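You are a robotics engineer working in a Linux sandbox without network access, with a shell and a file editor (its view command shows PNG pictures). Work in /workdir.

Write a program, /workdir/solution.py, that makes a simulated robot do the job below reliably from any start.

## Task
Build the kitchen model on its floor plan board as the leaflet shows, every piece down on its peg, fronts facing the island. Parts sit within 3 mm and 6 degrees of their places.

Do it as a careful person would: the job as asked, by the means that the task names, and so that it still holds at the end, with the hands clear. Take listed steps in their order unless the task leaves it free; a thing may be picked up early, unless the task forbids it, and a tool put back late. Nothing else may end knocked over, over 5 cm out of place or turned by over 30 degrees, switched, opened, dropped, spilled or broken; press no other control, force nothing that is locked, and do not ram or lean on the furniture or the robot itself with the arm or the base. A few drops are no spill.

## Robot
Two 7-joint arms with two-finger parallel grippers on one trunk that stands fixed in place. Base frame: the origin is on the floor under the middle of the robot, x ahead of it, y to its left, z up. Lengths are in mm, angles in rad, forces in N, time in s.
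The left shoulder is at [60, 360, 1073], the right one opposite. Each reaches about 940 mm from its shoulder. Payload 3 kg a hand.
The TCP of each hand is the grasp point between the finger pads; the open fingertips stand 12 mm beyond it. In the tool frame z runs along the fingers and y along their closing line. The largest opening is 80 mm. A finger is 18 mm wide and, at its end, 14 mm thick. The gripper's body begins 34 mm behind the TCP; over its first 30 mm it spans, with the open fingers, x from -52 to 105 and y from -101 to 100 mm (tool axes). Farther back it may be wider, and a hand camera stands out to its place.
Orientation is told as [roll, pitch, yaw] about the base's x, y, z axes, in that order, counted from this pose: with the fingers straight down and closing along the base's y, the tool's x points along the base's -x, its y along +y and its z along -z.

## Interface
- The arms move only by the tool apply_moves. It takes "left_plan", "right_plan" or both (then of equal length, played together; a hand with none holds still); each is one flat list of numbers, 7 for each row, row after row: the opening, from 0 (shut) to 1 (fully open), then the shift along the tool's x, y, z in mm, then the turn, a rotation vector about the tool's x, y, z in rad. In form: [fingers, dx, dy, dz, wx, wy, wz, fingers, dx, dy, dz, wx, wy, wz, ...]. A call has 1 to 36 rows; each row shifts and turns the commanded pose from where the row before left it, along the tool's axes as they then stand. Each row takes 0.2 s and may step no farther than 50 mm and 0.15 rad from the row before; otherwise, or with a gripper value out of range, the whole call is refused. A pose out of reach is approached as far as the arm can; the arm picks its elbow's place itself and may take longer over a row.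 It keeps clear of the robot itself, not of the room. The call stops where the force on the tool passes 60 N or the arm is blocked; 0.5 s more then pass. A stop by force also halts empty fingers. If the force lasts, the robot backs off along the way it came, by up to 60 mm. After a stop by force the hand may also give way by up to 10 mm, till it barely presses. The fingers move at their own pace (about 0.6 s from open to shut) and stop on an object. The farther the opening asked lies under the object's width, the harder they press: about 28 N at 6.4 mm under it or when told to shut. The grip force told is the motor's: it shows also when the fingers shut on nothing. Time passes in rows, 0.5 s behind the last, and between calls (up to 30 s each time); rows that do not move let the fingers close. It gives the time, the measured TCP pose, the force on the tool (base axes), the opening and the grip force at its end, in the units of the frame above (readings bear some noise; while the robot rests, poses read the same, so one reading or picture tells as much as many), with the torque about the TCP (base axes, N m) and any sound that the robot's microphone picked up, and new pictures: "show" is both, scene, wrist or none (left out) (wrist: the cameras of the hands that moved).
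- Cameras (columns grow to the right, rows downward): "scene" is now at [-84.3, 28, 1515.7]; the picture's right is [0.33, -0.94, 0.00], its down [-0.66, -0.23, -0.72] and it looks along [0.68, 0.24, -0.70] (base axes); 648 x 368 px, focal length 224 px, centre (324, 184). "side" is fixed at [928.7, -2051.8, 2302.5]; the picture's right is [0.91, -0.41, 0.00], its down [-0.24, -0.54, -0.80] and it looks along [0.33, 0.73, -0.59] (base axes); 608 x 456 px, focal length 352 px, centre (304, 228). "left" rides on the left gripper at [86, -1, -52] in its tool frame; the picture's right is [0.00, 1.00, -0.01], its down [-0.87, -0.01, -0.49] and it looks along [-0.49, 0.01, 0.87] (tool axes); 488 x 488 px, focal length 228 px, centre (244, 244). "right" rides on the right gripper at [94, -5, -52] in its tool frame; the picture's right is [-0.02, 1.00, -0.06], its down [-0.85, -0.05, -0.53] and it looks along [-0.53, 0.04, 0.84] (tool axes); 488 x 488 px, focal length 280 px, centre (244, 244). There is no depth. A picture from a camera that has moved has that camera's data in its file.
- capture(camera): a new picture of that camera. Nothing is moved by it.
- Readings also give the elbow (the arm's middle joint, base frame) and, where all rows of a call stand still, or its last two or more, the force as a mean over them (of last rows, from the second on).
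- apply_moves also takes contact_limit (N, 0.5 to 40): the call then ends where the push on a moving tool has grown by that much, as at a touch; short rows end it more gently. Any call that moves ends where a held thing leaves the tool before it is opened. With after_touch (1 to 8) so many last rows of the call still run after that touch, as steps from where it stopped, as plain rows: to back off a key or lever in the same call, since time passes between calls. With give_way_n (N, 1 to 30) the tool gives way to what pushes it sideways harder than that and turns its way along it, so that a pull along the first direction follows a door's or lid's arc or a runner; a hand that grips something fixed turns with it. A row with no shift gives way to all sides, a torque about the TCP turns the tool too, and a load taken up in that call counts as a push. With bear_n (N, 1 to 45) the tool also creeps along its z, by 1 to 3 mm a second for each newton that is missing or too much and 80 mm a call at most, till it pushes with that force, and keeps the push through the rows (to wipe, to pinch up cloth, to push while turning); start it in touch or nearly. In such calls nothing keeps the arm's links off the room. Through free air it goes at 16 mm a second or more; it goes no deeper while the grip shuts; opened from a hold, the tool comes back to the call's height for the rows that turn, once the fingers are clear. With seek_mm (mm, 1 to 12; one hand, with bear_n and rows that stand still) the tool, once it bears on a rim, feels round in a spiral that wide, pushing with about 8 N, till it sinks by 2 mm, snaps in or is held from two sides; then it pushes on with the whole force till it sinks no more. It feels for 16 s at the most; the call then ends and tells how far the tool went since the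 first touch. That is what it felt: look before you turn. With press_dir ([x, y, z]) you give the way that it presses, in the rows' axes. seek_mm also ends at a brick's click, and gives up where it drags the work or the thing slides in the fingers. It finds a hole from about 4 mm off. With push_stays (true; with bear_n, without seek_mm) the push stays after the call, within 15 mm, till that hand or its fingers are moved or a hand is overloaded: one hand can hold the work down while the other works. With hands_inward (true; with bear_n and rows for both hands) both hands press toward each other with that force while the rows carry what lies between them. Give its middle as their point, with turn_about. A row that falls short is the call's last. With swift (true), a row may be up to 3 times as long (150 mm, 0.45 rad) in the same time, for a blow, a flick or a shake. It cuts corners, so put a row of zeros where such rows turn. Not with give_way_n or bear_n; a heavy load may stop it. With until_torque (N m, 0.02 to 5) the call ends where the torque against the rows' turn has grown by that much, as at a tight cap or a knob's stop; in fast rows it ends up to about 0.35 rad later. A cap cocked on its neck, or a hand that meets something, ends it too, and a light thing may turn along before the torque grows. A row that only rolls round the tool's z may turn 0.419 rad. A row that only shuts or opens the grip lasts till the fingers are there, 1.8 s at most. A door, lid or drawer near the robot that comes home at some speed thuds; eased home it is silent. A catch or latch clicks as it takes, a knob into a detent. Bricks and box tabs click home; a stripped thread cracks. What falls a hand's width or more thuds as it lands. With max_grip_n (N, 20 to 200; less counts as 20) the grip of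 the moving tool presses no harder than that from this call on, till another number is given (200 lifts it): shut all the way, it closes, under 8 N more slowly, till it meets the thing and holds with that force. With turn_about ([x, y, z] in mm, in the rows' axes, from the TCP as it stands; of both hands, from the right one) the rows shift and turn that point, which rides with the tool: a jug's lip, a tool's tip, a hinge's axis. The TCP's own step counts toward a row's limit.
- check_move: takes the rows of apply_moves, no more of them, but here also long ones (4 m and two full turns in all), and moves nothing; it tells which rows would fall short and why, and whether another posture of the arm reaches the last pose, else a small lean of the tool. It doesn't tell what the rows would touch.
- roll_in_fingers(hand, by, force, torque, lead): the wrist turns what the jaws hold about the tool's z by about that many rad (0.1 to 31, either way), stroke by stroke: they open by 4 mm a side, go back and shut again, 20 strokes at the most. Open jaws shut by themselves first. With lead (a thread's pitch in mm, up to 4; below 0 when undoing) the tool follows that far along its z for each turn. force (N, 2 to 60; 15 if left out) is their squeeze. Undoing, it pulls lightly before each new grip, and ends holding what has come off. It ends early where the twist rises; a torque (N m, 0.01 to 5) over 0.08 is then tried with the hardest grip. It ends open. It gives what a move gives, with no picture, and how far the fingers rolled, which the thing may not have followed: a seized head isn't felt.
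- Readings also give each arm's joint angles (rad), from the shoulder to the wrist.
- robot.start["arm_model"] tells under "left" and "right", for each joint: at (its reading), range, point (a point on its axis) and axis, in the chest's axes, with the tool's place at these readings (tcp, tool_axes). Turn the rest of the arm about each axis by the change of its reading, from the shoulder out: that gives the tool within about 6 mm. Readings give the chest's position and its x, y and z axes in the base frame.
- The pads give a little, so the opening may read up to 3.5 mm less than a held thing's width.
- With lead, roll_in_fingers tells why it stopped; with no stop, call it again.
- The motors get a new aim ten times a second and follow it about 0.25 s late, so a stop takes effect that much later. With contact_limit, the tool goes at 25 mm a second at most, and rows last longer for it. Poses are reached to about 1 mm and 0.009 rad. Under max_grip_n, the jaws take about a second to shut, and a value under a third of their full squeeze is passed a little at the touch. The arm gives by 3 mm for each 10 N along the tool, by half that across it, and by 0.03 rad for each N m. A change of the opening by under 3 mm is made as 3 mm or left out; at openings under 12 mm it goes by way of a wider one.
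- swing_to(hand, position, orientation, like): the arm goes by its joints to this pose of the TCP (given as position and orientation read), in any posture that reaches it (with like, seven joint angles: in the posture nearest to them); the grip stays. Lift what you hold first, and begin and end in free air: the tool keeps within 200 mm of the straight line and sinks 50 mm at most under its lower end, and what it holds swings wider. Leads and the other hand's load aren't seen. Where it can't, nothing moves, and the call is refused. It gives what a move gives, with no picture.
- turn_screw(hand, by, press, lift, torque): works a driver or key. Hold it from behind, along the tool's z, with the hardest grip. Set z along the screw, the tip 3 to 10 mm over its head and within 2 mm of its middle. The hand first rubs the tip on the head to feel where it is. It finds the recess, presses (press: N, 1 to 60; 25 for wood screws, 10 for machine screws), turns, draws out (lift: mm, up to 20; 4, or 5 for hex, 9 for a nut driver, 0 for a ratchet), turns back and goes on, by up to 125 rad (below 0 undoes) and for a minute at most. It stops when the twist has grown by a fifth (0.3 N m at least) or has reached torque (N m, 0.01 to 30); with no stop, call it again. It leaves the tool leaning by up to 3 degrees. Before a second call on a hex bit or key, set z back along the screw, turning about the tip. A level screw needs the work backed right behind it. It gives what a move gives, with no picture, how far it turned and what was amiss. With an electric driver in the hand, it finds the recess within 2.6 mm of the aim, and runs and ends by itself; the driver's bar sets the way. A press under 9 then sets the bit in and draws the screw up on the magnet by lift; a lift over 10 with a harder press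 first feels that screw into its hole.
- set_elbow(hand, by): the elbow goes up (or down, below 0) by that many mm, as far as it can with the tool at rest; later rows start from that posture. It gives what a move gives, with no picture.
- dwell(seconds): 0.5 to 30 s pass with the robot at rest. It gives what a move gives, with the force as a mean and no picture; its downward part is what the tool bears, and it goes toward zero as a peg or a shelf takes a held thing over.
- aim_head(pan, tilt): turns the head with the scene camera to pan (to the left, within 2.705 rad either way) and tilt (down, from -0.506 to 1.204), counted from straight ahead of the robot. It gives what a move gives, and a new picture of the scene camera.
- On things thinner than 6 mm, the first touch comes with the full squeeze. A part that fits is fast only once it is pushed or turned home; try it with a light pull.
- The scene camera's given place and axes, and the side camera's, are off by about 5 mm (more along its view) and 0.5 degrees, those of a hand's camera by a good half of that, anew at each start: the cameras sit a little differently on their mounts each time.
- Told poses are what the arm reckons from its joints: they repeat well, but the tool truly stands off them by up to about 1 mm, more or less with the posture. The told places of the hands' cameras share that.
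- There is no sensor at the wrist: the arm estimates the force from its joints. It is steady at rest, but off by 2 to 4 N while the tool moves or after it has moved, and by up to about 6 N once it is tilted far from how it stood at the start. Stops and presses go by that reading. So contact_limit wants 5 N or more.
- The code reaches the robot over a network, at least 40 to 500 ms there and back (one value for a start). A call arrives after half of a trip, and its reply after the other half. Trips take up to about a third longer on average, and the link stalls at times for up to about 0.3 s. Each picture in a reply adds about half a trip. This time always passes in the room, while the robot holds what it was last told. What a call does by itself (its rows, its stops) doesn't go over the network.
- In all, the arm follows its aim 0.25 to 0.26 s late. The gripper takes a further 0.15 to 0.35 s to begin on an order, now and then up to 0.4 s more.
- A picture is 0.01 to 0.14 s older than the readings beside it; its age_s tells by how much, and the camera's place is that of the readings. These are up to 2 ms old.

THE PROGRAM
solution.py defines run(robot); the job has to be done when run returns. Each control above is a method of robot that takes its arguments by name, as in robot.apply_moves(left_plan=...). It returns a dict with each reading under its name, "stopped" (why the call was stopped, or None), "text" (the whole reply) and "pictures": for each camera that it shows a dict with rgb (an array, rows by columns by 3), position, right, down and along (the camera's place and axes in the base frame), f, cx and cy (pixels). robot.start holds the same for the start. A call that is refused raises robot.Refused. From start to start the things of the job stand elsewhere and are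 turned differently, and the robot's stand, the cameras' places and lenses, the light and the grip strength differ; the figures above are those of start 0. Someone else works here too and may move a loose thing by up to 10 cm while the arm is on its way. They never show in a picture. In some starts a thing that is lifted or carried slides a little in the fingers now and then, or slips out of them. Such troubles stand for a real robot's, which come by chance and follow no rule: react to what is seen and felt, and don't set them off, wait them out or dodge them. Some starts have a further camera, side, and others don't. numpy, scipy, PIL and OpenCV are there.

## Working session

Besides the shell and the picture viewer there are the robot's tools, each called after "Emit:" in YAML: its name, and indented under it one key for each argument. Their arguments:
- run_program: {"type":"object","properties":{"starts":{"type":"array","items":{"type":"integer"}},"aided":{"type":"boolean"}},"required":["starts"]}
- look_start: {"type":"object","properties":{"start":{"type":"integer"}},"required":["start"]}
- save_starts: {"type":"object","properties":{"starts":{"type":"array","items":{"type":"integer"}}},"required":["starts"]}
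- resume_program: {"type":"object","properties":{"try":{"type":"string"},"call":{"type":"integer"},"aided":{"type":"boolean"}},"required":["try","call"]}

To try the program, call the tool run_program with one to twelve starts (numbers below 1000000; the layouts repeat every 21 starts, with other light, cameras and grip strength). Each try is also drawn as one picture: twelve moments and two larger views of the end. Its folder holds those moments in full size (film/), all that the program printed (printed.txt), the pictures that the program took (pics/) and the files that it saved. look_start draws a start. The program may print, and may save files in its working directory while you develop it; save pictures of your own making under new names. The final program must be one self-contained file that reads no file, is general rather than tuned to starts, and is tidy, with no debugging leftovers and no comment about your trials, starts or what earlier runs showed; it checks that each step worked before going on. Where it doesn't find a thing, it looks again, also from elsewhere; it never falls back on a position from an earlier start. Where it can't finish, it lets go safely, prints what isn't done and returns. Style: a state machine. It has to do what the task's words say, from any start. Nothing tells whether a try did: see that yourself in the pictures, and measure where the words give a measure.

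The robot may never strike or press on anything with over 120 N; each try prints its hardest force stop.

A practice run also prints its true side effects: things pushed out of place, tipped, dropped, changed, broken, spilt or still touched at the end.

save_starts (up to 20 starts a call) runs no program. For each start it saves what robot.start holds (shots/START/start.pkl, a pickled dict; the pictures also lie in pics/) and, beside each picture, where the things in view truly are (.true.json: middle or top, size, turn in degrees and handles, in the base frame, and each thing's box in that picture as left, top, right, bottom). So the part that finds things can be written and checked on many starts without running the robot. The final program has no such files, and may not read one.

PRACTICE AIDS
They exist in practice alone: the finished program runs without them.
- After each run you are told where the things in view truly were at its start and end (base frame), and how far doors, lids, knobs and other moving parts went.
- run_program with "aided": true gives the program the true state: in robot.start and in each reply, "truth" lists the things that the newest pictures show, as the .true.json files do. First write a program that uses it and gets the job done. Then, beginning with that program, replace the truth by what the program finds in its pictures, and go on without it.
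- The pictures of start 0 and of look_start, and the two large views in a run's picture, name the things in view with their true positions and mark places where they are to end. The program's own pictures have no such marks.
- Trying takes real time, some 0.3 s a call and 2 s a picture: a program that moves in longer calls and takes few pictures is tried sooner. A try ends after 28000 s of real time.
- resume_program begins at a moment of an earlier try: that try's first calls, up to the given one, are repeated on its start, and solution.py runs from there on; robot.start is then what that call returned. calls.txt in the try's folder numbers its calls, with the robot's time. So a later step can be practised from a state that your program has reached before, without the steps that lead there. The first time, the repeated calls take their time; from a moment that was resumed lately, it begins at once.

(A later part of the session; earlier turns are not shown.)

```bash
cd /workdir/dev && cat src/15_model.py src/20_edges.py
```

```text
# ---------------------------------------------------------------- the kit, at its nominal size
# A piece's frame stands on its underside: x along its width, its front towards -y.
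# The board's frame has x along the back row and y towards that row.

BOARD_SIZE, BOARD_TOP = (270, 210), 12.0
PEG_INSET, PEG_HEIGHT, PIN_RADIUS = 11.2, 6.5, 2.7
DEPTH, LOW, TALL = 30.0, 46.0, 108.0
TABLE_SIZE, USUAL_HEIGHT = (606, 958), 740.0

CABINETS = {    # width, height, then x, y and turn on the board
    "corner": (32, LOW, -106, 68.5, 0), "narrow cabinet": (38, LOW, -70, 68.5, 0),
    "drawers": (26, LOW, -37, 68.5, 0), "dishwasher": (29, LOW, -107, 38, np.pi / 2),
    "sink": (44, LOW, -107, 0.5, np.pi / 2), "wide cabinet": (54, LOW, -107, -49.5, np.pi / 2),
    "microwave": (30, TALL, -8, 68.5, 0), "fridge": (52, TALL, 34, 68.5, 0),
    "oven": (35, TALL, 78.5, 68.5, 0), "pantry": (25, TALL, 109.5, 68.5, 0)}
SEATS = {name: pose((x, y, BOARD_TOP), rot_z(turn)) for name, (_, _, x, y, turn) in CABINETS.items()}
SEATS.update({"wall": pose((-73, 92.5, BOARD_TOP)), "island": pose((12, -15.5, BOARD_TOP)),
              "slab": pose((12, -19, BOARD_TOP + 37)), "hob": pose((12, -4.5, BOARD_TOP + 47.5)),
              "bowl": pose((12, -31.7, BOARD_TOP + 47.5)),
              "left stool": pose((-9, -71.5, BOARD_TOP)), "right stool": pose((33, -71.5, BOARD_TOP))})
FOOTPRINTS = {name: (sizes[0], DEPTH) for name, sizes in CABINETS.items()}
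FOOTPRINTS.update({"wall": (98, 16), "island": (76, 44)})
STOOLS = ("left stool", "right stool")
ORDER = ("corner", "narrow cabinet", "drawers", "dishwasher", "sink", "wide cabinet", "wall", "microwave", "fridge",
         "oven", "pantry", "island", "slab", "bowl", "hob", *STOOLS)
CARRIERS = {"slab": "island", "bowl": "slab", "hob": "slab"}
FAMILIES = (ORDER[7:11], ("wall",), ("island",), ORDER[:6], ("slab",), ("hob",), ("bowl",), STOOLS, ("rest",))
FRONTS = {      # handles and panels: x, width, lower and upper end
    "narrow cabinet": [(-3.5, 2, 25, 38), (3.5, 2, 25, 38)], "sink": [(-3.5, 2, 25, 38), (3.5, 2, 25, 38)],
    "drawers": [(0, 13, 35, 37), (0, 13, 22, 24), (0, 13, 10, 12)], "dishwasher": [(0, 27, 4.5, 36)],
    "wide cabinet": [(-13, 2, 25, 38), (5, 2, 25, 38), (23, 2, 25, 38)], "pantry": [(8, 2, 42, 64)],
    "microwave": [(0, 27, 55, 79), (-2.8, 16, 60.5, 74), (9, 4, 60.5, 74)],
    "oven": [(0, 32, 16.5, 81), (0, 22, 51, 66), (0, 22, 23, 37.5)],
    "fridge": [(0, 48, 91, 104), (0, 2, 5, 90.5), (-3.5, 2, 43, 64), (3.5, 2, 43, 64)]}


def peg_outline(name, inset):
    width, depth = FOOTPRINTS[name]
    return apply(SEATS[name], lifted(rectangle(width - inset, depth - inset), 0))[:, :2]


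def board_shape():
    shape = Shape(4.0).prism(rectangle(*BOARD_SIZE), 0, BOARD_TOP)
    for name in FOOTPRINTS:
        shape.printed(peg_outline(name, 0.5), BOARD_TOP)
        shape.prism(peg_outline(name, PEG_INSET), BOARD_TOP, BOARD_TOP + (15 if name == "wall" else 5.4), "wood")
    for name in STOOLS:
        shape.printed(circle(9.7, *SEATS[name][:2, 3]), BOARD_TOP)
        shape.prism(circle(PIN_RADIUS, *SEATS[name][:2, 3], sides=8), BOARD_TOP, BOARD_TOP + 5, "wood")
    return shape


def cabinet_shape(name):
    width, height = CABINETS[name][:2]
    outline = rectangle(width, DEPTH)
    if height == TALL:
        shape, top = Shape().prism(outline, 0, TALL, "dark"), TALL
    else:
        top = LOW - 3.5
        shape = Shape().prism(outline, 0, top, "dark", UP).prism(outline, top, LOW, "stone", -UP)
    return shape.fronted(FRONTS[name], top) if name in FRONTS else shape


def island_shape():
    shape = Shape().prism(rectangle(76, 44), 0, 43, "dark")
    rims = [span for side in (-1, 1) for span in ((27.5 * side, 38 * side, -22, 22, 36, 43),
                                                  (-38, 38, 13.8 * side, 22 * side, 36, 43))]
    shape.boxes = Boxes.spanning((-38, 38, -22, 22, 0, 36.5), *rims)
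    return shape


def slab_shape():
    x = np.linspace(-41, 41, 7)
    plate = np.concatenate([np.column_stack([x, -28.5 + 7 * (x / 41) ** 2]),
                            [[41.1, 3], [41, 28.5], [14, 28.6], [-14, 28.6], [-41, 28.5], [-41.1, 3]]])
    return (Shape(2.0).prism(rectangle(54, 26, 0, 3.5), 0, 6).prism(plate, 6, 10.5, "stone")
            .prism(rectangle(35, 12, 0, 14.5), 10.5, 15, "wood").prism(circle(2.5, 0, -12.7, 8), 10.5, 15, "wood"))


def hob_shape():
    shape = Shape(2.5).prism(rectangle(50, 24), 0, 9, "steel").printed(rectangle(11.5, 18), 9, "dark")
    for x, y in itertools.product((-15, 15), (-5, 5)):
        shape.printed(circle(4.3, x, y, 8), 9, "dark")
    shape.key = shape.boxes, "stone"
    return shape


SHAPES = {name: cabinet_shape(name) for name in CABINETS}
SHAPES.update({
    "wall": Shape(4.0).prism(rectangle(98, 16), 0, TALL, "plain").prism(rectangle(98, 14, 0, -15), 68, TALL, "dark",
                                                                        (0, 1, 0)),
    "island": island_shape(), "slab": slab_shape(), "hob": hob_shape(),
    "bowl": Shape().prism(circle(9), 8, 15, "blue").prism(circle(7), 0, 8, "blue"),
    "rest": Shape(4.0).prism(rectangle(104, 52), 0, 8.5, "wood").prism(rectangle(90, 6), 8.5, 27)})
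SHAPES.update(dict.fromkeys(STOOLS, Shape().prism(circle(9.5), 0, 8, "steel", upper=circle(5))
                            .prism(circle(2.3, sides=8), 8, 31, "steel").prism(circle(10), 31, 37.8, "red")))
BOARD = board_shape()
TABLE = Shape(12.0).prism(rectangle(*TABLE_SIZE), -1, 0, "plain")
LEAFLET_Y = -242.0
LEAFLET = Boxes.spanning((0, 160, -240, 240, 0, 325)).at(pose(R=rot([0, 0.52, 0])))
ROOM = Boxes.spanning(      # round the table: the room's wall, and the things on the other tables
    (-1500, 1500, 478, 700, -700, 1500), (-200, 900, -900, -560, -40, 320), (303, 900, -900, 480, -40, 320))


def kit_at(scale):
    """The shapes of a kit of that size; the wall's wooden rest isn't part of the model."""
    return {name: shape if name == "rest" else shape.scaled(scale) for name, shape in {**SHAPES, "board": BOARD}.items()}


def turns_alike(name):
    """In how many turns about its upright axis a piece looks and fits the same."""
    return 24 if name in ("bowl", *STOOLS) else 2 if name in ("corner", "island", "hob", "rest") else 1


def standing_turns(name):
    """The ways a piece can be set down and picked up again, upright first."""
    rolls = {"wall": (0, 180, -90), "slab": (0, 180), "bowl": (0, 80, 180), "rest": (0,)}.get(
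        name, (0, 90, 180) if turns_alike(name) > 1 else (0, 90, -90, 180))
    sideways = () if turns_alike(name) > 2 or name in ("slab", "rest", "hob") else (90, -90)[:3 - turns_alike(name)]
    return [rot([np.radians(a), 0, 0]) for a in rolls] + [rot([0, np.radians(a), 0]) for a in sideways]


# ---------------------------------------------------------------- pictures and edge fitting

class Shot:
    """A picture of a hand camera. `mount` is that camera's calibration, shared by all its shots."""

    def __init__(self, picture, mount, tool, blockers):
        self.rgb, self.mount, self.tool, self.blockers = np.asarray(picture["rgb"]), mount, tool, blockers
        u, _, v = np.linalg.svd(np.array([picture["right"], picture["down"], picture["along"]], float).T)
        self.told = pose(picture["position"], u @ v)
        self.f, self.centre = picture["f"], np.array([picture["cx"] - 0.5, picture["cy"] - 0.5])
        self.white = np.percentile(self.rgb[::8, ::8], 60, axis=(0, 1))
        self._channels, self._likeness = {}, {}
        self.free = self.free_of(Boxes())

    @property
    def camera(self):
        return self.told @ pose(self.mount[:3], rot(self.mount[3:6]))

    @property
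    def eye(self):
        return self.camera[:3, 3]

    def project(self, points, camera=None):
        local = apply(inv(self.camera if camera is None else camera), points)
        return self.centre + self.f * local[..., :2] / np.maximum(local[..., 2:], 1e-3)

    def rays(self, pixels):
        local = (np.asarray(pixels, float) - self.centre) / self.f
        return np.concatenate([local, np.ones_like(local[..., :1])], -1) @ self.camera[:3, :3].T

    def on_plane(self, pixels, height):
        rays = self.rays(pixels)
        return self.eye + rays * (height - self.eye[2]) / np.minimum(rays[..., 2:], -1e-3)

    def frames(self, pixels, border=3):
        return np.all((pixels > border) & (pixels < np.array(self.rgb.shape[1::-1]) - 1 - border), -1)

    def sees(self, points, blockers=Boxes(), border=3):
        seen = self.frames(self.project(points), border)
        seen[seen] = ~(self.blockers + blockers).hide(self.eye, points[seen])
        return seen

    def channel(self, name):
        """The picture as brightness, as colour, or as the likeness to one of the model's tones."""
        if name not in self._channels:
            rgb = self.rgb.astype(np.float32)
            if name == "colour":
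                return rgb
            if name == "grey":
                image = rgb.mean(2)
            elif name == "soft":
                image = np.log(cv2.GaussianBlur(rgb, (0, 0), 1.0) + 20)
            else:
                r, g, b = cv2.split(cv2.GaussianBlur(rgb / np.float32(self.white), (0, 0), 0.6))
                image = (r - b) / (r + b + 0.2) if name == "wood" else r - g
            self._channels[name] = image
        return self._channels[name]

    def balance(self, table, blockers):
        """Takes the table's colour in this picture for white."""
        x, y = np.array(TABLE_SIZE) / 2
        pixels = np.mgrid[4:self.rgb.shape[1]:8, 4:self.rgb.shape[0]:8].reshape(2, -1).T
        points = self.on_plane(pixels, table[2, 3])
        seen = np.all(np.abs(apply(inv(table), points)[:, :2]) < [x, y], 1) & self.sees(points, blockers)
        if seen.sum() > 100:
            self.white = np.percentile(self.rgb[pixels[seen, 1], pixels[seen, 0]], 62, axis=0)
            self._channels, self._likeness = {}, {}
        return self

    def likeness(self, tone):
        """How much each pixel looks like a surface of that tone, from 0 to 1."""
        if tone not in self._likeness:
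            r, g, b = cv2.split(cv2.GaussianBlur(np.float32(self.rgb / self.white), (0, 0), 0.7))
            grey = (r + g + b) / 3
            if tone == "stone":
                grain = np.sqrt(np.abs(cv2.cornerMinEigenVal(np.log(grey + 0.25), 5)))
                image = ramp(cv2.GaussianBlur(grain, (0, 0), 1.5), 0.018, 0.04)
            elif tone == "wood":
                image = ramp((r - b) / (r + b + 0.2), 0.08, 0.16) * ramp(r, 0.3, 0.45) * (1 - self.likeness("red"))
            elif tone == "red":
                image = ramp((r - g) / (r + g + 0.2), 0.2, 0.3)
            elif tone == "blue":
                image = ramp((b - r) / (r + b + 0.2), 0.1, 0.22)
            else:
                image = ramp(grey, 0.65, 0.42) if tone == "dark" else ramp(grey, 0.35, 0.55)
            self._likeness[tone] = image
        return self._likeness[tone]

    def free_of(self, boxes):
        """A mask of the pixels that show neither the hand nor one of the boxes."""
        mask = np.pad(np.ones(np.array(self.rgb.shape[:2]) - 6, np.float32), 3)
        corners = (self.blockers + boxes).corners()
        ahead = apply(inv(self.camera), corners)[..., 2].max(1) > 5
        for outline in np.clip(self.project(corners[ahead]), -2e4, 2e4):
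            cv2.fillConvexPoly(mask, cv2.convexHull(np.int32(np.round(outline))), 0)
        return mask


def sample(image, pixels):
    """Bilinear values of an image at an array of pixels."""
    flat = np.clip(pixels, -9, 9999).reshape(-1, 2).astype(np.float32)
    padded = np.concatenate([flat, np.zeros((512 - len(flat) % 512, 2), np.float32)]).reshape(-1, 512, 2)
    values = cv2.remap(image, padded, None, cv2.INTER_LINEAR, borderMode=cv2.BORDER_REPLICATE)
    return values.reshape((-1,) + image.shape[2:])[:len(flat)].reshape(pixels.shape[:-1] + image.shape[2:])


def edge_response(shot, tone, pixels, normals, offsets):
    """How much the picture looks like the edge of that tone at each offset along the outward normals.

    The offsets step by half a pixel. A response over 1 is a clear edge.
    """
    wide = np.concatenate([offsets[0] + np.arange(-4, 0) / 2, offsets, offsets[-1] + np.arange(1, 5) / 2])
    sideways = (np.arange(-4, 5.0) if tone == "stone" else np.arange(-1, 2.0))[:, None, None, None] * (normals[:, None, ::-1] * [1, -1])
    name = {"dark": "grey", "line": "grey", "wood": "wood", "red": "red"}.get(tone, "colour")
    lines = sample(shot.channel(name), pixels[:, None] + wide[:, None] * normals[:, None] + sideways)
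    if tone == "stone":
        busy = np.linalg.norm(lines[:, :, 2:] - lines[:, :, :-2], axis=3).mean(0)
        return (busy[:, 3:-3] - 1.5 * busy[:, 6:]) / (0.04 * lines.mean((0, 2, 3))[:, None] + 2)
    profile = lines.mean(0)
    step = profile[:, 5:-3] - profile[:, 3:-5]
    if tone == "line":
        sides = np.minimum(profile[:, 7:-1], profile[:, 1:-7]) * 0.5 + (profile[:, 7:-1] + profile[:, 1:-7]) * 0.25
        return (sides - profile[:, 4:-4]) / (0.06 * profile.mean(1, keepdims=True) + 2)
    if tone == "dark":
        inside = ndimage.uniform_filter1d(profile[:, :-8], 3, axis=1)
        return step / (0.08 * profile.max(1, keepdims=True) + 4) * (inside < 0.72 * profile[:, 8:] + 0.1 * step)
    if name == "colour":
        return np.linalg.norm(step, axis=2) / (0.04 * profile.mean((1, 2))[:, None] + 4)
    return -step / 0.035


def find_edges(shot, tone, pixels, normals, reach):
    """Offsets along the normals of the best edges within reach, and which were found at all."""
    offsets = np.arange(-np.ceil(reach * 2) - 1, np.ceil(reach * 2) + 2) / 2
    response = edge_response(shot, tone, pixels, normals, offsets)
    before, here, after = response[:, :-2], response[:, 1:-1], response[:, 2:]
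    peaks = (here >= before) & (here > after) & (here > 1)
    merit = peaks * np.sqrt(np.abs(here)) * np.exp(-0.5 * (offsets[1:-1] / reach) ** 2)
    best = np.arange(len(pixels)), merit.argmax(1)
    bend = np.minimum(before[best] - 2 * here[best] + after[best], -1e-6)
    return offsets[1:-1][best[1]] + np.clip(0.25 * (before[best] - after[best]) / bend, -0.25, 0.25), peaks[best]


def outline_in(shot, shape, T, blockers):
    """The shape's visible edge samples in a shot: own points, tones, pixels and outward normals."""
    eye = apply(inv(T), shot.eye)
    points, tangents, inwards, tones = shape.outline(eye)
    world = apply(T, points)
    seen = shot.sees(world, blockers, 4)
    seen[seen] = ~shape.cores.hide(eye, points[seen])
    points, tones, world = points[seen], tones[seen], world[seen]
    pixels, ahead, inside = shot.project(
        np.array([world, world + tangents[seen] @ T[:3, :3].T, world + inwards[seen] @ T[:3, :3].T]))
    normals = unit((ahead - pixels)[:, ::-1] * [1, -1])
    normals[np.sum(normals * (inside - pixels), 1) > 0] *= -1
    return points, tones, pixels, normals


class Match:
    """The edges of a shape that were found in one shot."""

    def __init__(self, shot, shape, T, blockers, reach):
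        points, tones, pixels, normals = outline_in(shot, shape, T, blockers)
        offsets, found = np.zeros(len(points)), np.zeros(len(points), bool)
        for tone in set(tones):
            pick = tones == tone
            offsets[pick], found[pick] = find_edges(shot, tone, pixels[pick], normals[pick], reach)
        self.shot, self.expected = shot, len(points)
        self.points, self.normals, self.offsets = points[found], normals[found], offsets[found]
        self.targets = np.sum(pixels * normals, 1)[found] + self.offsets

    def errors(self, T, camera=None):
        return np.sum(self.shot.project(apply(T, self.points), camera) * self.normals, 1) - self.targets


def robust_solve(errors, x, spread, width, rounds=3):
    """Gauss-Newton with a redescending loss of that width (px) and a prior of that spread around zero."""
    free = np.flatnonzero(spread)
    x = np.array(x, float)
    now = errors(x)
    slopes = np.array([(errors(x + 1e-3 * spread[i] * np.eye(len(x))[i]) - now) / 1e-3 for i in free]).T
    for _ in range(rounds):
        weights = 2.0 / (1 + (now / width) ** 2) ** 2
        normal = slopes.T @ (slopes * weights[:, None]) + np.eye(len(free))
        step = -np.linalg.solve(normal, slopes.T @ (weights * now) + x[free] / spread[free])
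        x[free] += step * spread[free]
        now = now + slopes @ step
    return x


def agreement(shots, shape, T, blockers=Boxes(), slack=1.2):
    """The share of a shape's visible edges that the shots show at that pose, and how many are visible."""
    matches = [Match(shot, shape, T, blockers, slack) for shot in shots]
    expected = sum(m.expected for m in matches)
    return sum(np.sum(np.abs(m.offsets) < slack) for m in matches) / max(expected, 1), expected


def skin_likeness(shots, shape, T, blockers):
    """How far the shape's visible faces have their tones at that pose, from 0 to 1."""
    values = [[0.5]]
    for shot in shots:
        eye = apply(inv(T), shot.eye)
        points, normals = shape.skin[:, 0], shape.skin[:, 1]
        world = apply(T, points)
        seen = (np.sum(unit(eye - points) * normals, 1) > 0.25) & shot.sees(world, blockers)
        seen[seen] = ~shape.cores.hide(eye, points[seen])
        for tone in set(shape.skin_tones[seen]):
            values.append(sample(shot.likeness(tone), shot.project(world[seen & (shape.skin_tones == tone)])))
    return np.concatenate(values).mean()


def front_likeness(shots, shape, T, blockers):
    """The correlation of the shape's front with the shots, and how well that front is in view (0 to 1)."""
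    if shape.marks is None:
        return 0.0, 0.0
    points, normal, light = shape.marks
    world, total, weights = apply(T, points), 0.0, 1e-6
    for shot in shots:
        ray = shot.eye - world.mean(0)
        facing = unit(ray) @ T[:3, :3] @ normal
        if facing > 0.2:
            seen = shot.sees(world, blockers)
            if min(seen[light > 0].mean(), seen[light == 0].mean()) > 0.45:
                grey = sample(shot.channel("grey"), shot.project(world[seen])) / shot.white.mean()
                weight = (facing * shot.f / np.linalg.norm(ray)) ** 2
                total += weight * np.cov(grey, light[seen])[0, 1] / (np.hypot(grey.std(), 0.02) * light[seen].std())
                weights += weight
    return total / weights, min(1.0, weights / 0.15)


def merit_of(shots, shape, T, blockers):
    """How well the shots show the shape at that pose: about 1 at best, under 0.3 where it isn't."""
    matches = [Match(shot, shape, T, blockers, 2.0) for shot in shots]
    edges = sum(np.exp(-0.5 * m.offsets ** 2).sum() for m in matches) / (sum(m.expected for m in matches) + 8)
    likeness, in_view = front_likeness(shots, shape, T, blockers)
    return edges * ramp(skin_likeness(shots, shape, T, blockers), 0.3, 0.85) * (
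        1 + 0.7 * in_view * (min(likeness, 0.8) - 0.5))


def fit_pose(shots, shape, T, blockers, spread, reaches=(6, 3, 1.5), frame=None):
    """Moves a shape onto its edges in the shots.

    spread tells how far it may be off: three shifts along and three turns about the axes of the
    frame, which else stands upright in the shape's middle. What has no spread is held.
    """
    frame = pose(apply(T, shape.middle)) if frame is None else frame
    own = inv(frame) @ T

    def moved(x):
        return frame @ pose(x[:3], rot(x[3:])) @ own

    x = np.zeros(6)
    for reach in reaches:
        matches = [m for m in (Match(shot, shape, moved(x), blockers, reach) for shot in shots) if len(m.points)]
        if not matches:
            break
        cameras = [m.shot.camera for m in matches]

        def errors(x):
            placed = moved(x)
            return np.concatenate([m.errors(placed, camera) for m, camera in zip(matches, cameras)])

        x = robust_solve(errors, x, np.array(spread, float), max(0.5 * reach, 0.7))
    return moved(x)
```

```bash
cd /workdir/dev && cat src/30_find.py src/35_hunt.py
```

```text
# ---------------------------------------------------------------- finding things

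def level_grid(low, high, step, height):
    """Points of a level grid; rows run along y, columns along x."""
    x, y = np.meshgrid(np.arange(low[0], high[0], step), np.arange(low[1], high[1], step))
    return np.stack([x, y, np.full(x.shape, float(height))], -1)


def guess_board(shot, height):
    """Best match of the pegs' pattern in one shot, on a table of about that height: merit, pose, scale."""
    step, half = 4.0, 40
    grid = level_grid((100, -500), (1150, 800), step, height + BOARD_TOP + 4)
    pixels = shot.project(grid)
    wood = sample(shot.channel("wood"), pixels)
    wood = np.clip(wood - cv2.morphologyEx(wood, cv2.MORPH_OPEN, np.ones((13, 13))), 0, 0.15) * shot.frames(pixels)
    best = (-1, None, None)
    for scale, yaw in itertools.product((0.93, 1.0, 1.07), np.radians(np.arange(0, 360, 5))):
        pattern = np.zeros((8 * half, 8 * half), np.float32)
        for name in FOOTPRINTS:
            outline = peg_outline(name, PEG_INSET) * scale @ rot_z(yaw)[:2, :2].T
            cv2.fillConvexPoly(pattern, np.int32(np.round((outline / step + half) * 4)), 1.0)
        pattern = cv2.resize(pattern, (2 * half, 2 * half), interpolation=cv2.INTER_AREA)
        pattern -= cv2.GaussianBlur(pattern, (0, 0), 4)
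        _, merit, _, (column, row) = cv2.minMaxLoc(cv2.matchTemplate(wood, pattern, cv2.TM_CCORR))
        merit /= 0.15 * pattern[pattern > 0].sum()
        if merit > best[0]:
            best = (merit, pose((*grid[row + half, column + half, :2], height), rot_z(yaw)), scale)
    return best


def fit_board(shots, board, scale, blockers, reaches, mounts=()):
    """Refines the board's pose and the kit's scale; the given camera mounts are calibrated in place."""
    spread = np.array([30, 30, 30, 0.1, 0.06] + [2, 2, 4, 0.007, 0.007, 0.007] * len(mounts))

    def moved(x):
        for i, mount in enumerate(mounts):
            mount[:] = x[5 + 6 * i:11 + 6 * i]
        return nudged(board, np.array([*x[:3], 0, 0, x[3]])), scale * (1 + x[4])

    x = np.concatenate([np.zeros(5), *mounts])
    for reach in reaches:
        T, size = moved(x)
        matches = [Match(shot, BOARD.scaled(size), T, blockers, reach) for shot in shots]

        def errors(x):
            placed, grown = moved(x)
            return np.concatenate([m.errors(placed @ pose(R=np.eye(3) * grown / size)) for m in matches])

        x = robust_solve(errors, x, spread, max(0.5 * reach, 0.7))
    return moved(x)


def find_board(shots):
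    """The board in pictures from afar, tried at several heights: agreement, pose and scale."""
    (_, guess, size), shot = max(((guess_board(shot, USUAL_HEIGHT), shot) for shot in shots), key=lambda g: g[0][0])
    fits = []
    for factor in np.linspace(0.9, 1.1, 9):
        board = pose(shot.eye + factor * (guess[:3, 3] - shot.eye), guess[:3, :3])
        board, scale = fit_board(shots, board, size * factor, Boxes(), (6, 4, 3))
        fits.append((agreement(shots, BOARD.scaled(scale), board, slack=1.5)[0], board, scale))
    return max(fits, key=lambda fit: fit[0])


def guess_table(shots, board):
    """The table top's pose: the rectangle round the board that follows the most edges."""
    step = 5.0
    grid = level_grid(board[:2, 3] - 800, board[:2, 3] + 800, step, board[2, 3])
    strength, count = np.zeros((3,) + grid.shape[:2], np.float32), np.full(grid.shape[:2], 0.5, np.float32)
    for shot in shots:
        seen = ndimage.binary_erosion(shot.sees(grid.reshape(-1, 3)).reshape(grid.shape[:2]), iterations=3)
        image = cv2.GaussianBlur(np.log(sample(shot.channel("colour"), shot.project(grid)) + 20), (0, 0), 1.2)
        dy, dx = np.gradient(image, axis=(0, 1))
        tensor = np.array([dx * dx, dx * dy, dy * dy]).sum(3)
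        strength += seen * tensor / (tensor[0] + tensor[2] + 0.03 ** 2)
        count += seen
    xx, xy, yy = strength / count
    best, half = (-1, None), 120
    for yaw in np.radians(np.arange(-40, 41, 1.0)):
        across = (xx - yy) * np.cos(2 * yaw) + 2 * xy * np.sin(2 * yaw)
        ring = np.int32(np.round(rectangle(*TABLE_SIZE) @ rot_z(yaw)[:2, :2].T / step + half))
        pattern = np.zeros((2 * half, 2 * half), np.float32)
        for i in range(4):
            cv2.line(pattern, ring[i - 1].tolist(), ring[i].tolist(), -1.0 if i % 2 else 1.0)
        _, merit, _, (column, row) = cv2.minMaxLoc(cv2.matchTemplate(np.float32(across), pattern, cv2.TM_CCORR))
        merit /= np.abs(pattern).sum()
        if merit > best[0]:
            best = (merit, pose(grid[row + half, column + half], rot_z(yaw)))
    return best[1]


def find_leaflet(shots, table):
    """The pose of the leaflet's foot: where the shots agree best about what is printed on the leaning sheet."""
    y, z = np.meshgrid(np.arange(-200, 201, 5.0), np.arange(15, 260, 6.0))
    sheet = np.stack([0 * y, y, z], -1).reshape(-1, 3) @ LEAFLET.axes[0].T
    views = [(shot, cv2.GaussianBlur(shot.channel("grey"), (0, 0), 1.5)) for shot in shots
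             if apply(inv(table), shot.eye)[0] < 40]

    def sharpness(T):
        points, total, count = apply(T, sheet), 0.0, 0.0
        for shot, image in views:
            seen = sample(shot.free, shot.project(points)).reshape(y.shape)
            image = np.log(sample(image, shot.project(points)).reshape(y.shape) + 20)
            total, count = total + seen * np.tanh(12 * (image - cv2.GaussianBlur(image, (0, 0), 3))), count + seen
        return np.mean((total / (count + 3)) ** 2)

    best = table @ pose((90, LEAFLET_Y, 0))
    for steps in ([pose((x, 0, 0)) for x in range(-70, 71, 5)], [pose(R=rot_z(a / 50)) for a in range(-5, 6)],
                  [pose((x, 0, 0)) for x in range(-8, 9, 2)]):
        best = max((best @ step for step in steps), key=sharpness)
    return best


def best_shots(shots, point, blockers, count=6):
    """A few shots that show the point from close by and from different sides."""
    shots = [shot for shot in shots if shot.sees(point[None], blockers, 12)[0]]
    rays = np.array([shot.eye - point for shot in shots]).reshape(-1, 3)
    worth, chosen = 1 / np.maximum(np.linalg.norm(rays, axis=1), 200), []
    for _ in range(min(count, len(shots))):
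        i = worth.argmax()
        if chosen and worth[i] < 1 / 800:
            break
        chosen.append(shots[i])
        worth *= np.clip(np.linalg.norm(unit(rays) - unit(rays[i]), axis=1) / 0.6, 0, 1) ** 0.5
    return chosen


def upright(T):
    return T[2, 2] > 0.99


def settle(shots, name, shape, guess, blockers):
    """The fits near a guess, tried also turned by quarters, the best first: merit and pose."""
    middle, fits = apply(guess, shape.middle), []
    shots = best_shots(shots, middle, blockers, 7)
    sides = np.sort(shape.size[np.argsort(np.abs(guess[2, :3]))[:2]])
    alike = turns_alike(name) if abs(guess[2, 2]) > 0.99 else 1
    propped = name == "wall" and guess[2, 1] > 0.9
    spread = [4, 4, 3 * propped, 0.08 * propped, 0.08 * propped, 0.15 * (alike < 3)]
    for yaw in np.arange(0, 6.2 / alike, np.pi / 2 if sides[1] < 1.3 * sides[0] else np.pi)[:1 if propped else 4]:
        T = fit_pose(shots, shape, nudged(guess, np.array([0, 0, 0, 0, 0, yaw]), middle), blockers, spread, (4, 2.5, 1.5))
        fits.append((merit_of(shots, shape, T, blockers), T))
    return sorted(fits, key=lambda fit: -fit[0])


class Search:
    """Looks for pieces in a set of shots, wherever these show nothing that is known already."""

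    STEP = 2.5

    def __init__(self, shots, scene):
        self.shots, self.scene = shots, scene
        half = np.array(TABLE_SIZE) / 2 + 10
        self.grid = np.float32(apply(scene.table, level_grid(-half, half, self.STEP, 0)) * [1, 1, 0])
        self.free = [shot.free_of(scene.screens() + scene.boxes("board")[1:]) for shot in shots]
        self._layers = {}

    def layer(self, tone, height):
        """For each place at that height, how much the shots show that tone there, or which way their edges run."""
        key = tone, 3 * round(height / 3)
        if key not in self._layers:
            points, total, weights = self.grid + key[1] * UP, 0.0, 0.03
            for shot, free in zip(self.shots, self.free):
                pixels = shot.project(points)
                weight = sample(free, pixels) * np.minimum(1, 300 / np.linalg.norm(points - shot.eye, axis=2)) ** 3
                if tone == "edge":
                    dy, dx = np.gradient(sample(shot.channel("soft"), pixels), axis=(0, 1))
                    values = np.sum((dx + 1j * dy) ** 2, 2) / (np.sum(dx * dx + dy * dy, 2) + 0.045 ** 2)
                else:
                    values = sample(shot.likeness(tone), pixels)
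                total, weights = total + weight * values, weights + weight
            self._layers[key] = total / weights
        return self._layers[key]

    def filled(self, shape, T):
        """For each place, how well the key part of a shape that rests like T could have its middle there."""
        box, tone = shape.key[0].at(T), shape.key[1]
        if box.top() < shape.boxes.at(T).top() - 10 and tone == "dark":
            return ndimage.gaussian_filter(self.layer("plain", box.top()), 6)
        tones = ("dark", "stone") if tone == "dark" else (tone,)
        low, high = (np.minimum(1, sum(self.layer(tone, box.centres[0, 2] + share * box.extents()[0, 2])
                                       for tone in tones)) for share in (-0.55, 0.85))
        blur = 0.45 * box.extents()[0, :2].min() / self.STEP
        return ndimage.gaussian_filter(np.sqrt(low * high), blur, mode="constant")

    def guesses(self, name, R, floor, count):
        """Rough poses of a piece that rests at that height with orientation R, bar a turn, each with a score."""
        shape = self.scene.kit[name]
        T = shape.resting(R, floor * UP)
        T = shifted(T, -shape.key[0].at(T).centres[0] * [1, 1, 0])
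        filled = self.filled(shape, T)
        rows, columns = np.nonzero(filled > 0.35)
        places = self.grid[rows, columns] + shape.key[0].at(T).centres
        free = self.scene.pieces("rest").distances(places) > 0.3 * shape.size.min()
        free &= self.scene.floor_at(places) < floor + 2
        rows, columns = rows[free], columns[free]
        rims = shape.samples[np.abs(shape.samples[:, 1] @ R[2]) < 0.4]
        rims = rims[~shape.cores.hide(shape.middle + 1e5 * R[2], rims[:, 0])]
        rims = rims[::max(1, len(rims) // 48)]
        points, tangents = apply(T, rims[:, 0]), rims[:, 1] @ R.T @ [1, 1j, 0]
        weights = np.where((rims[:, 2:4] @ R[2]).max(1) > 0.9, 1.0, 0.6)
        layers = [np.complex64(np.pad(self.layer("edge", z), 60)).ravel() for z in points[:, 2]]
        patches = shape.skin[:, 1] @ R[2] > 0.9
        patches &= ~np.isin(shape.skin_tones, (shape.key[1], "plain", "stone"))
        spots = apply(T, shape.skin[patches, 0])
        tones = [np.pad(self.layer(tone, z), 60).ravel() for tone, z in zip(shape.skin_tones[patches], spots[:, 2])]
        stride = self.grid.shape[1] + 120
        cells = (rows + 60) * stride + columns + 60
        alike = max(turns_alike(name), 2 * (name in CABINETS)) if abs(R[2, 2]) > 0.99 else 1
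        yaws = np.arange(0, 6.27 / alike, min(0.26, 8 / np.linalg.norm(np.abs(R[:2]) @ shape.size)))
        scores = np.zeros((len(yaws), len(cells)), np.float32)
        for score, turn in zip(scores, np.exp(1j * yaws)):
            offsets = np.round(points @ [1, 1j, 0] * turn / self.STEP)
            for layer, offset, way in zip(layers, offsets, np.complex64(weights * np.conj(tangents * turn) ** 2)):
                score -= (layer[cells + int(offset.imag * stride + offset.real)] * way).real
            for layer, offset in zip(tones, np.round(spots @ [1, 1j, 0] * turn / self.STEP)):
                score += 0.4 * weights.sum() / len(spots) * layer[cells + int(offset.imag * stride + offset.real)]
        best = (0.1 + scores.max(0) / weights.sum()) * np.minimum(filled[rows, columns], 0.6 if len(spots) else 0.8)
        for _ in range(min(count, len(cells))):
            i = best.argmax()
            if best[i] > 0.05:
                turn = self.scene.table[:3, :3] @ rot_z(yaws[scores[:, i].argmax()])
                yield best[i], pose(self.grid[rows[i], columns[i]], turn) @ T
            best[np.hypot(rows - rows[i], columns - columns[i]) * self.STEP < max(22, 0.4 * np.median(shape.size))] = 0

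    def candidates(self, name, ways, count):
        """The best fits of a piece that rests in one of these ways (orientation, height): merit and pose."""
        guesses = sorted((g for way in ways for g in self.guesses(name, *way, count)), key=lambda g: -g[0])
        return [settle(self.shots, name, self.scene.kit[name], T, self.scene.screens())[0]
                for score, T in guesses[:count + len(ways)] if score > 0.45 * guesses[0][0]]

    def find(self, names, ways, least=0.25):
        """Shares the places that fit out among pieces that look alike; gives merit and pose by name."""
        found = [(merit, i, T) for i, name in enumerate(names)
                 for merit, T in self.candidates(name, ways(name), len(names) + 1) if merit > least]
        sites, best = [], {}
        for merit, i, T in sorted(found, key=lambda fit: -fit[0]):
            boxes = self.scene.boxes(names[i], T)
            j = next((j for j, site in enumerate(sites) if site.gap(boxes) < -3), len(sites))
            sites += [boxes] * (j == len(sites))
            best.setdefault((i, j), (merit, T))
        merits = np.zeros((len(names), len(sites)))
        for (i, j), (merit, _) in best.items():
            merits[i, j] = merit
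        log(names, merits.round(2).tolist())  #DEV
        return {names[i]: best[i, j] for i, j in zip(*linear_sum_assignment(-merits)) if (i, j) in best}
```

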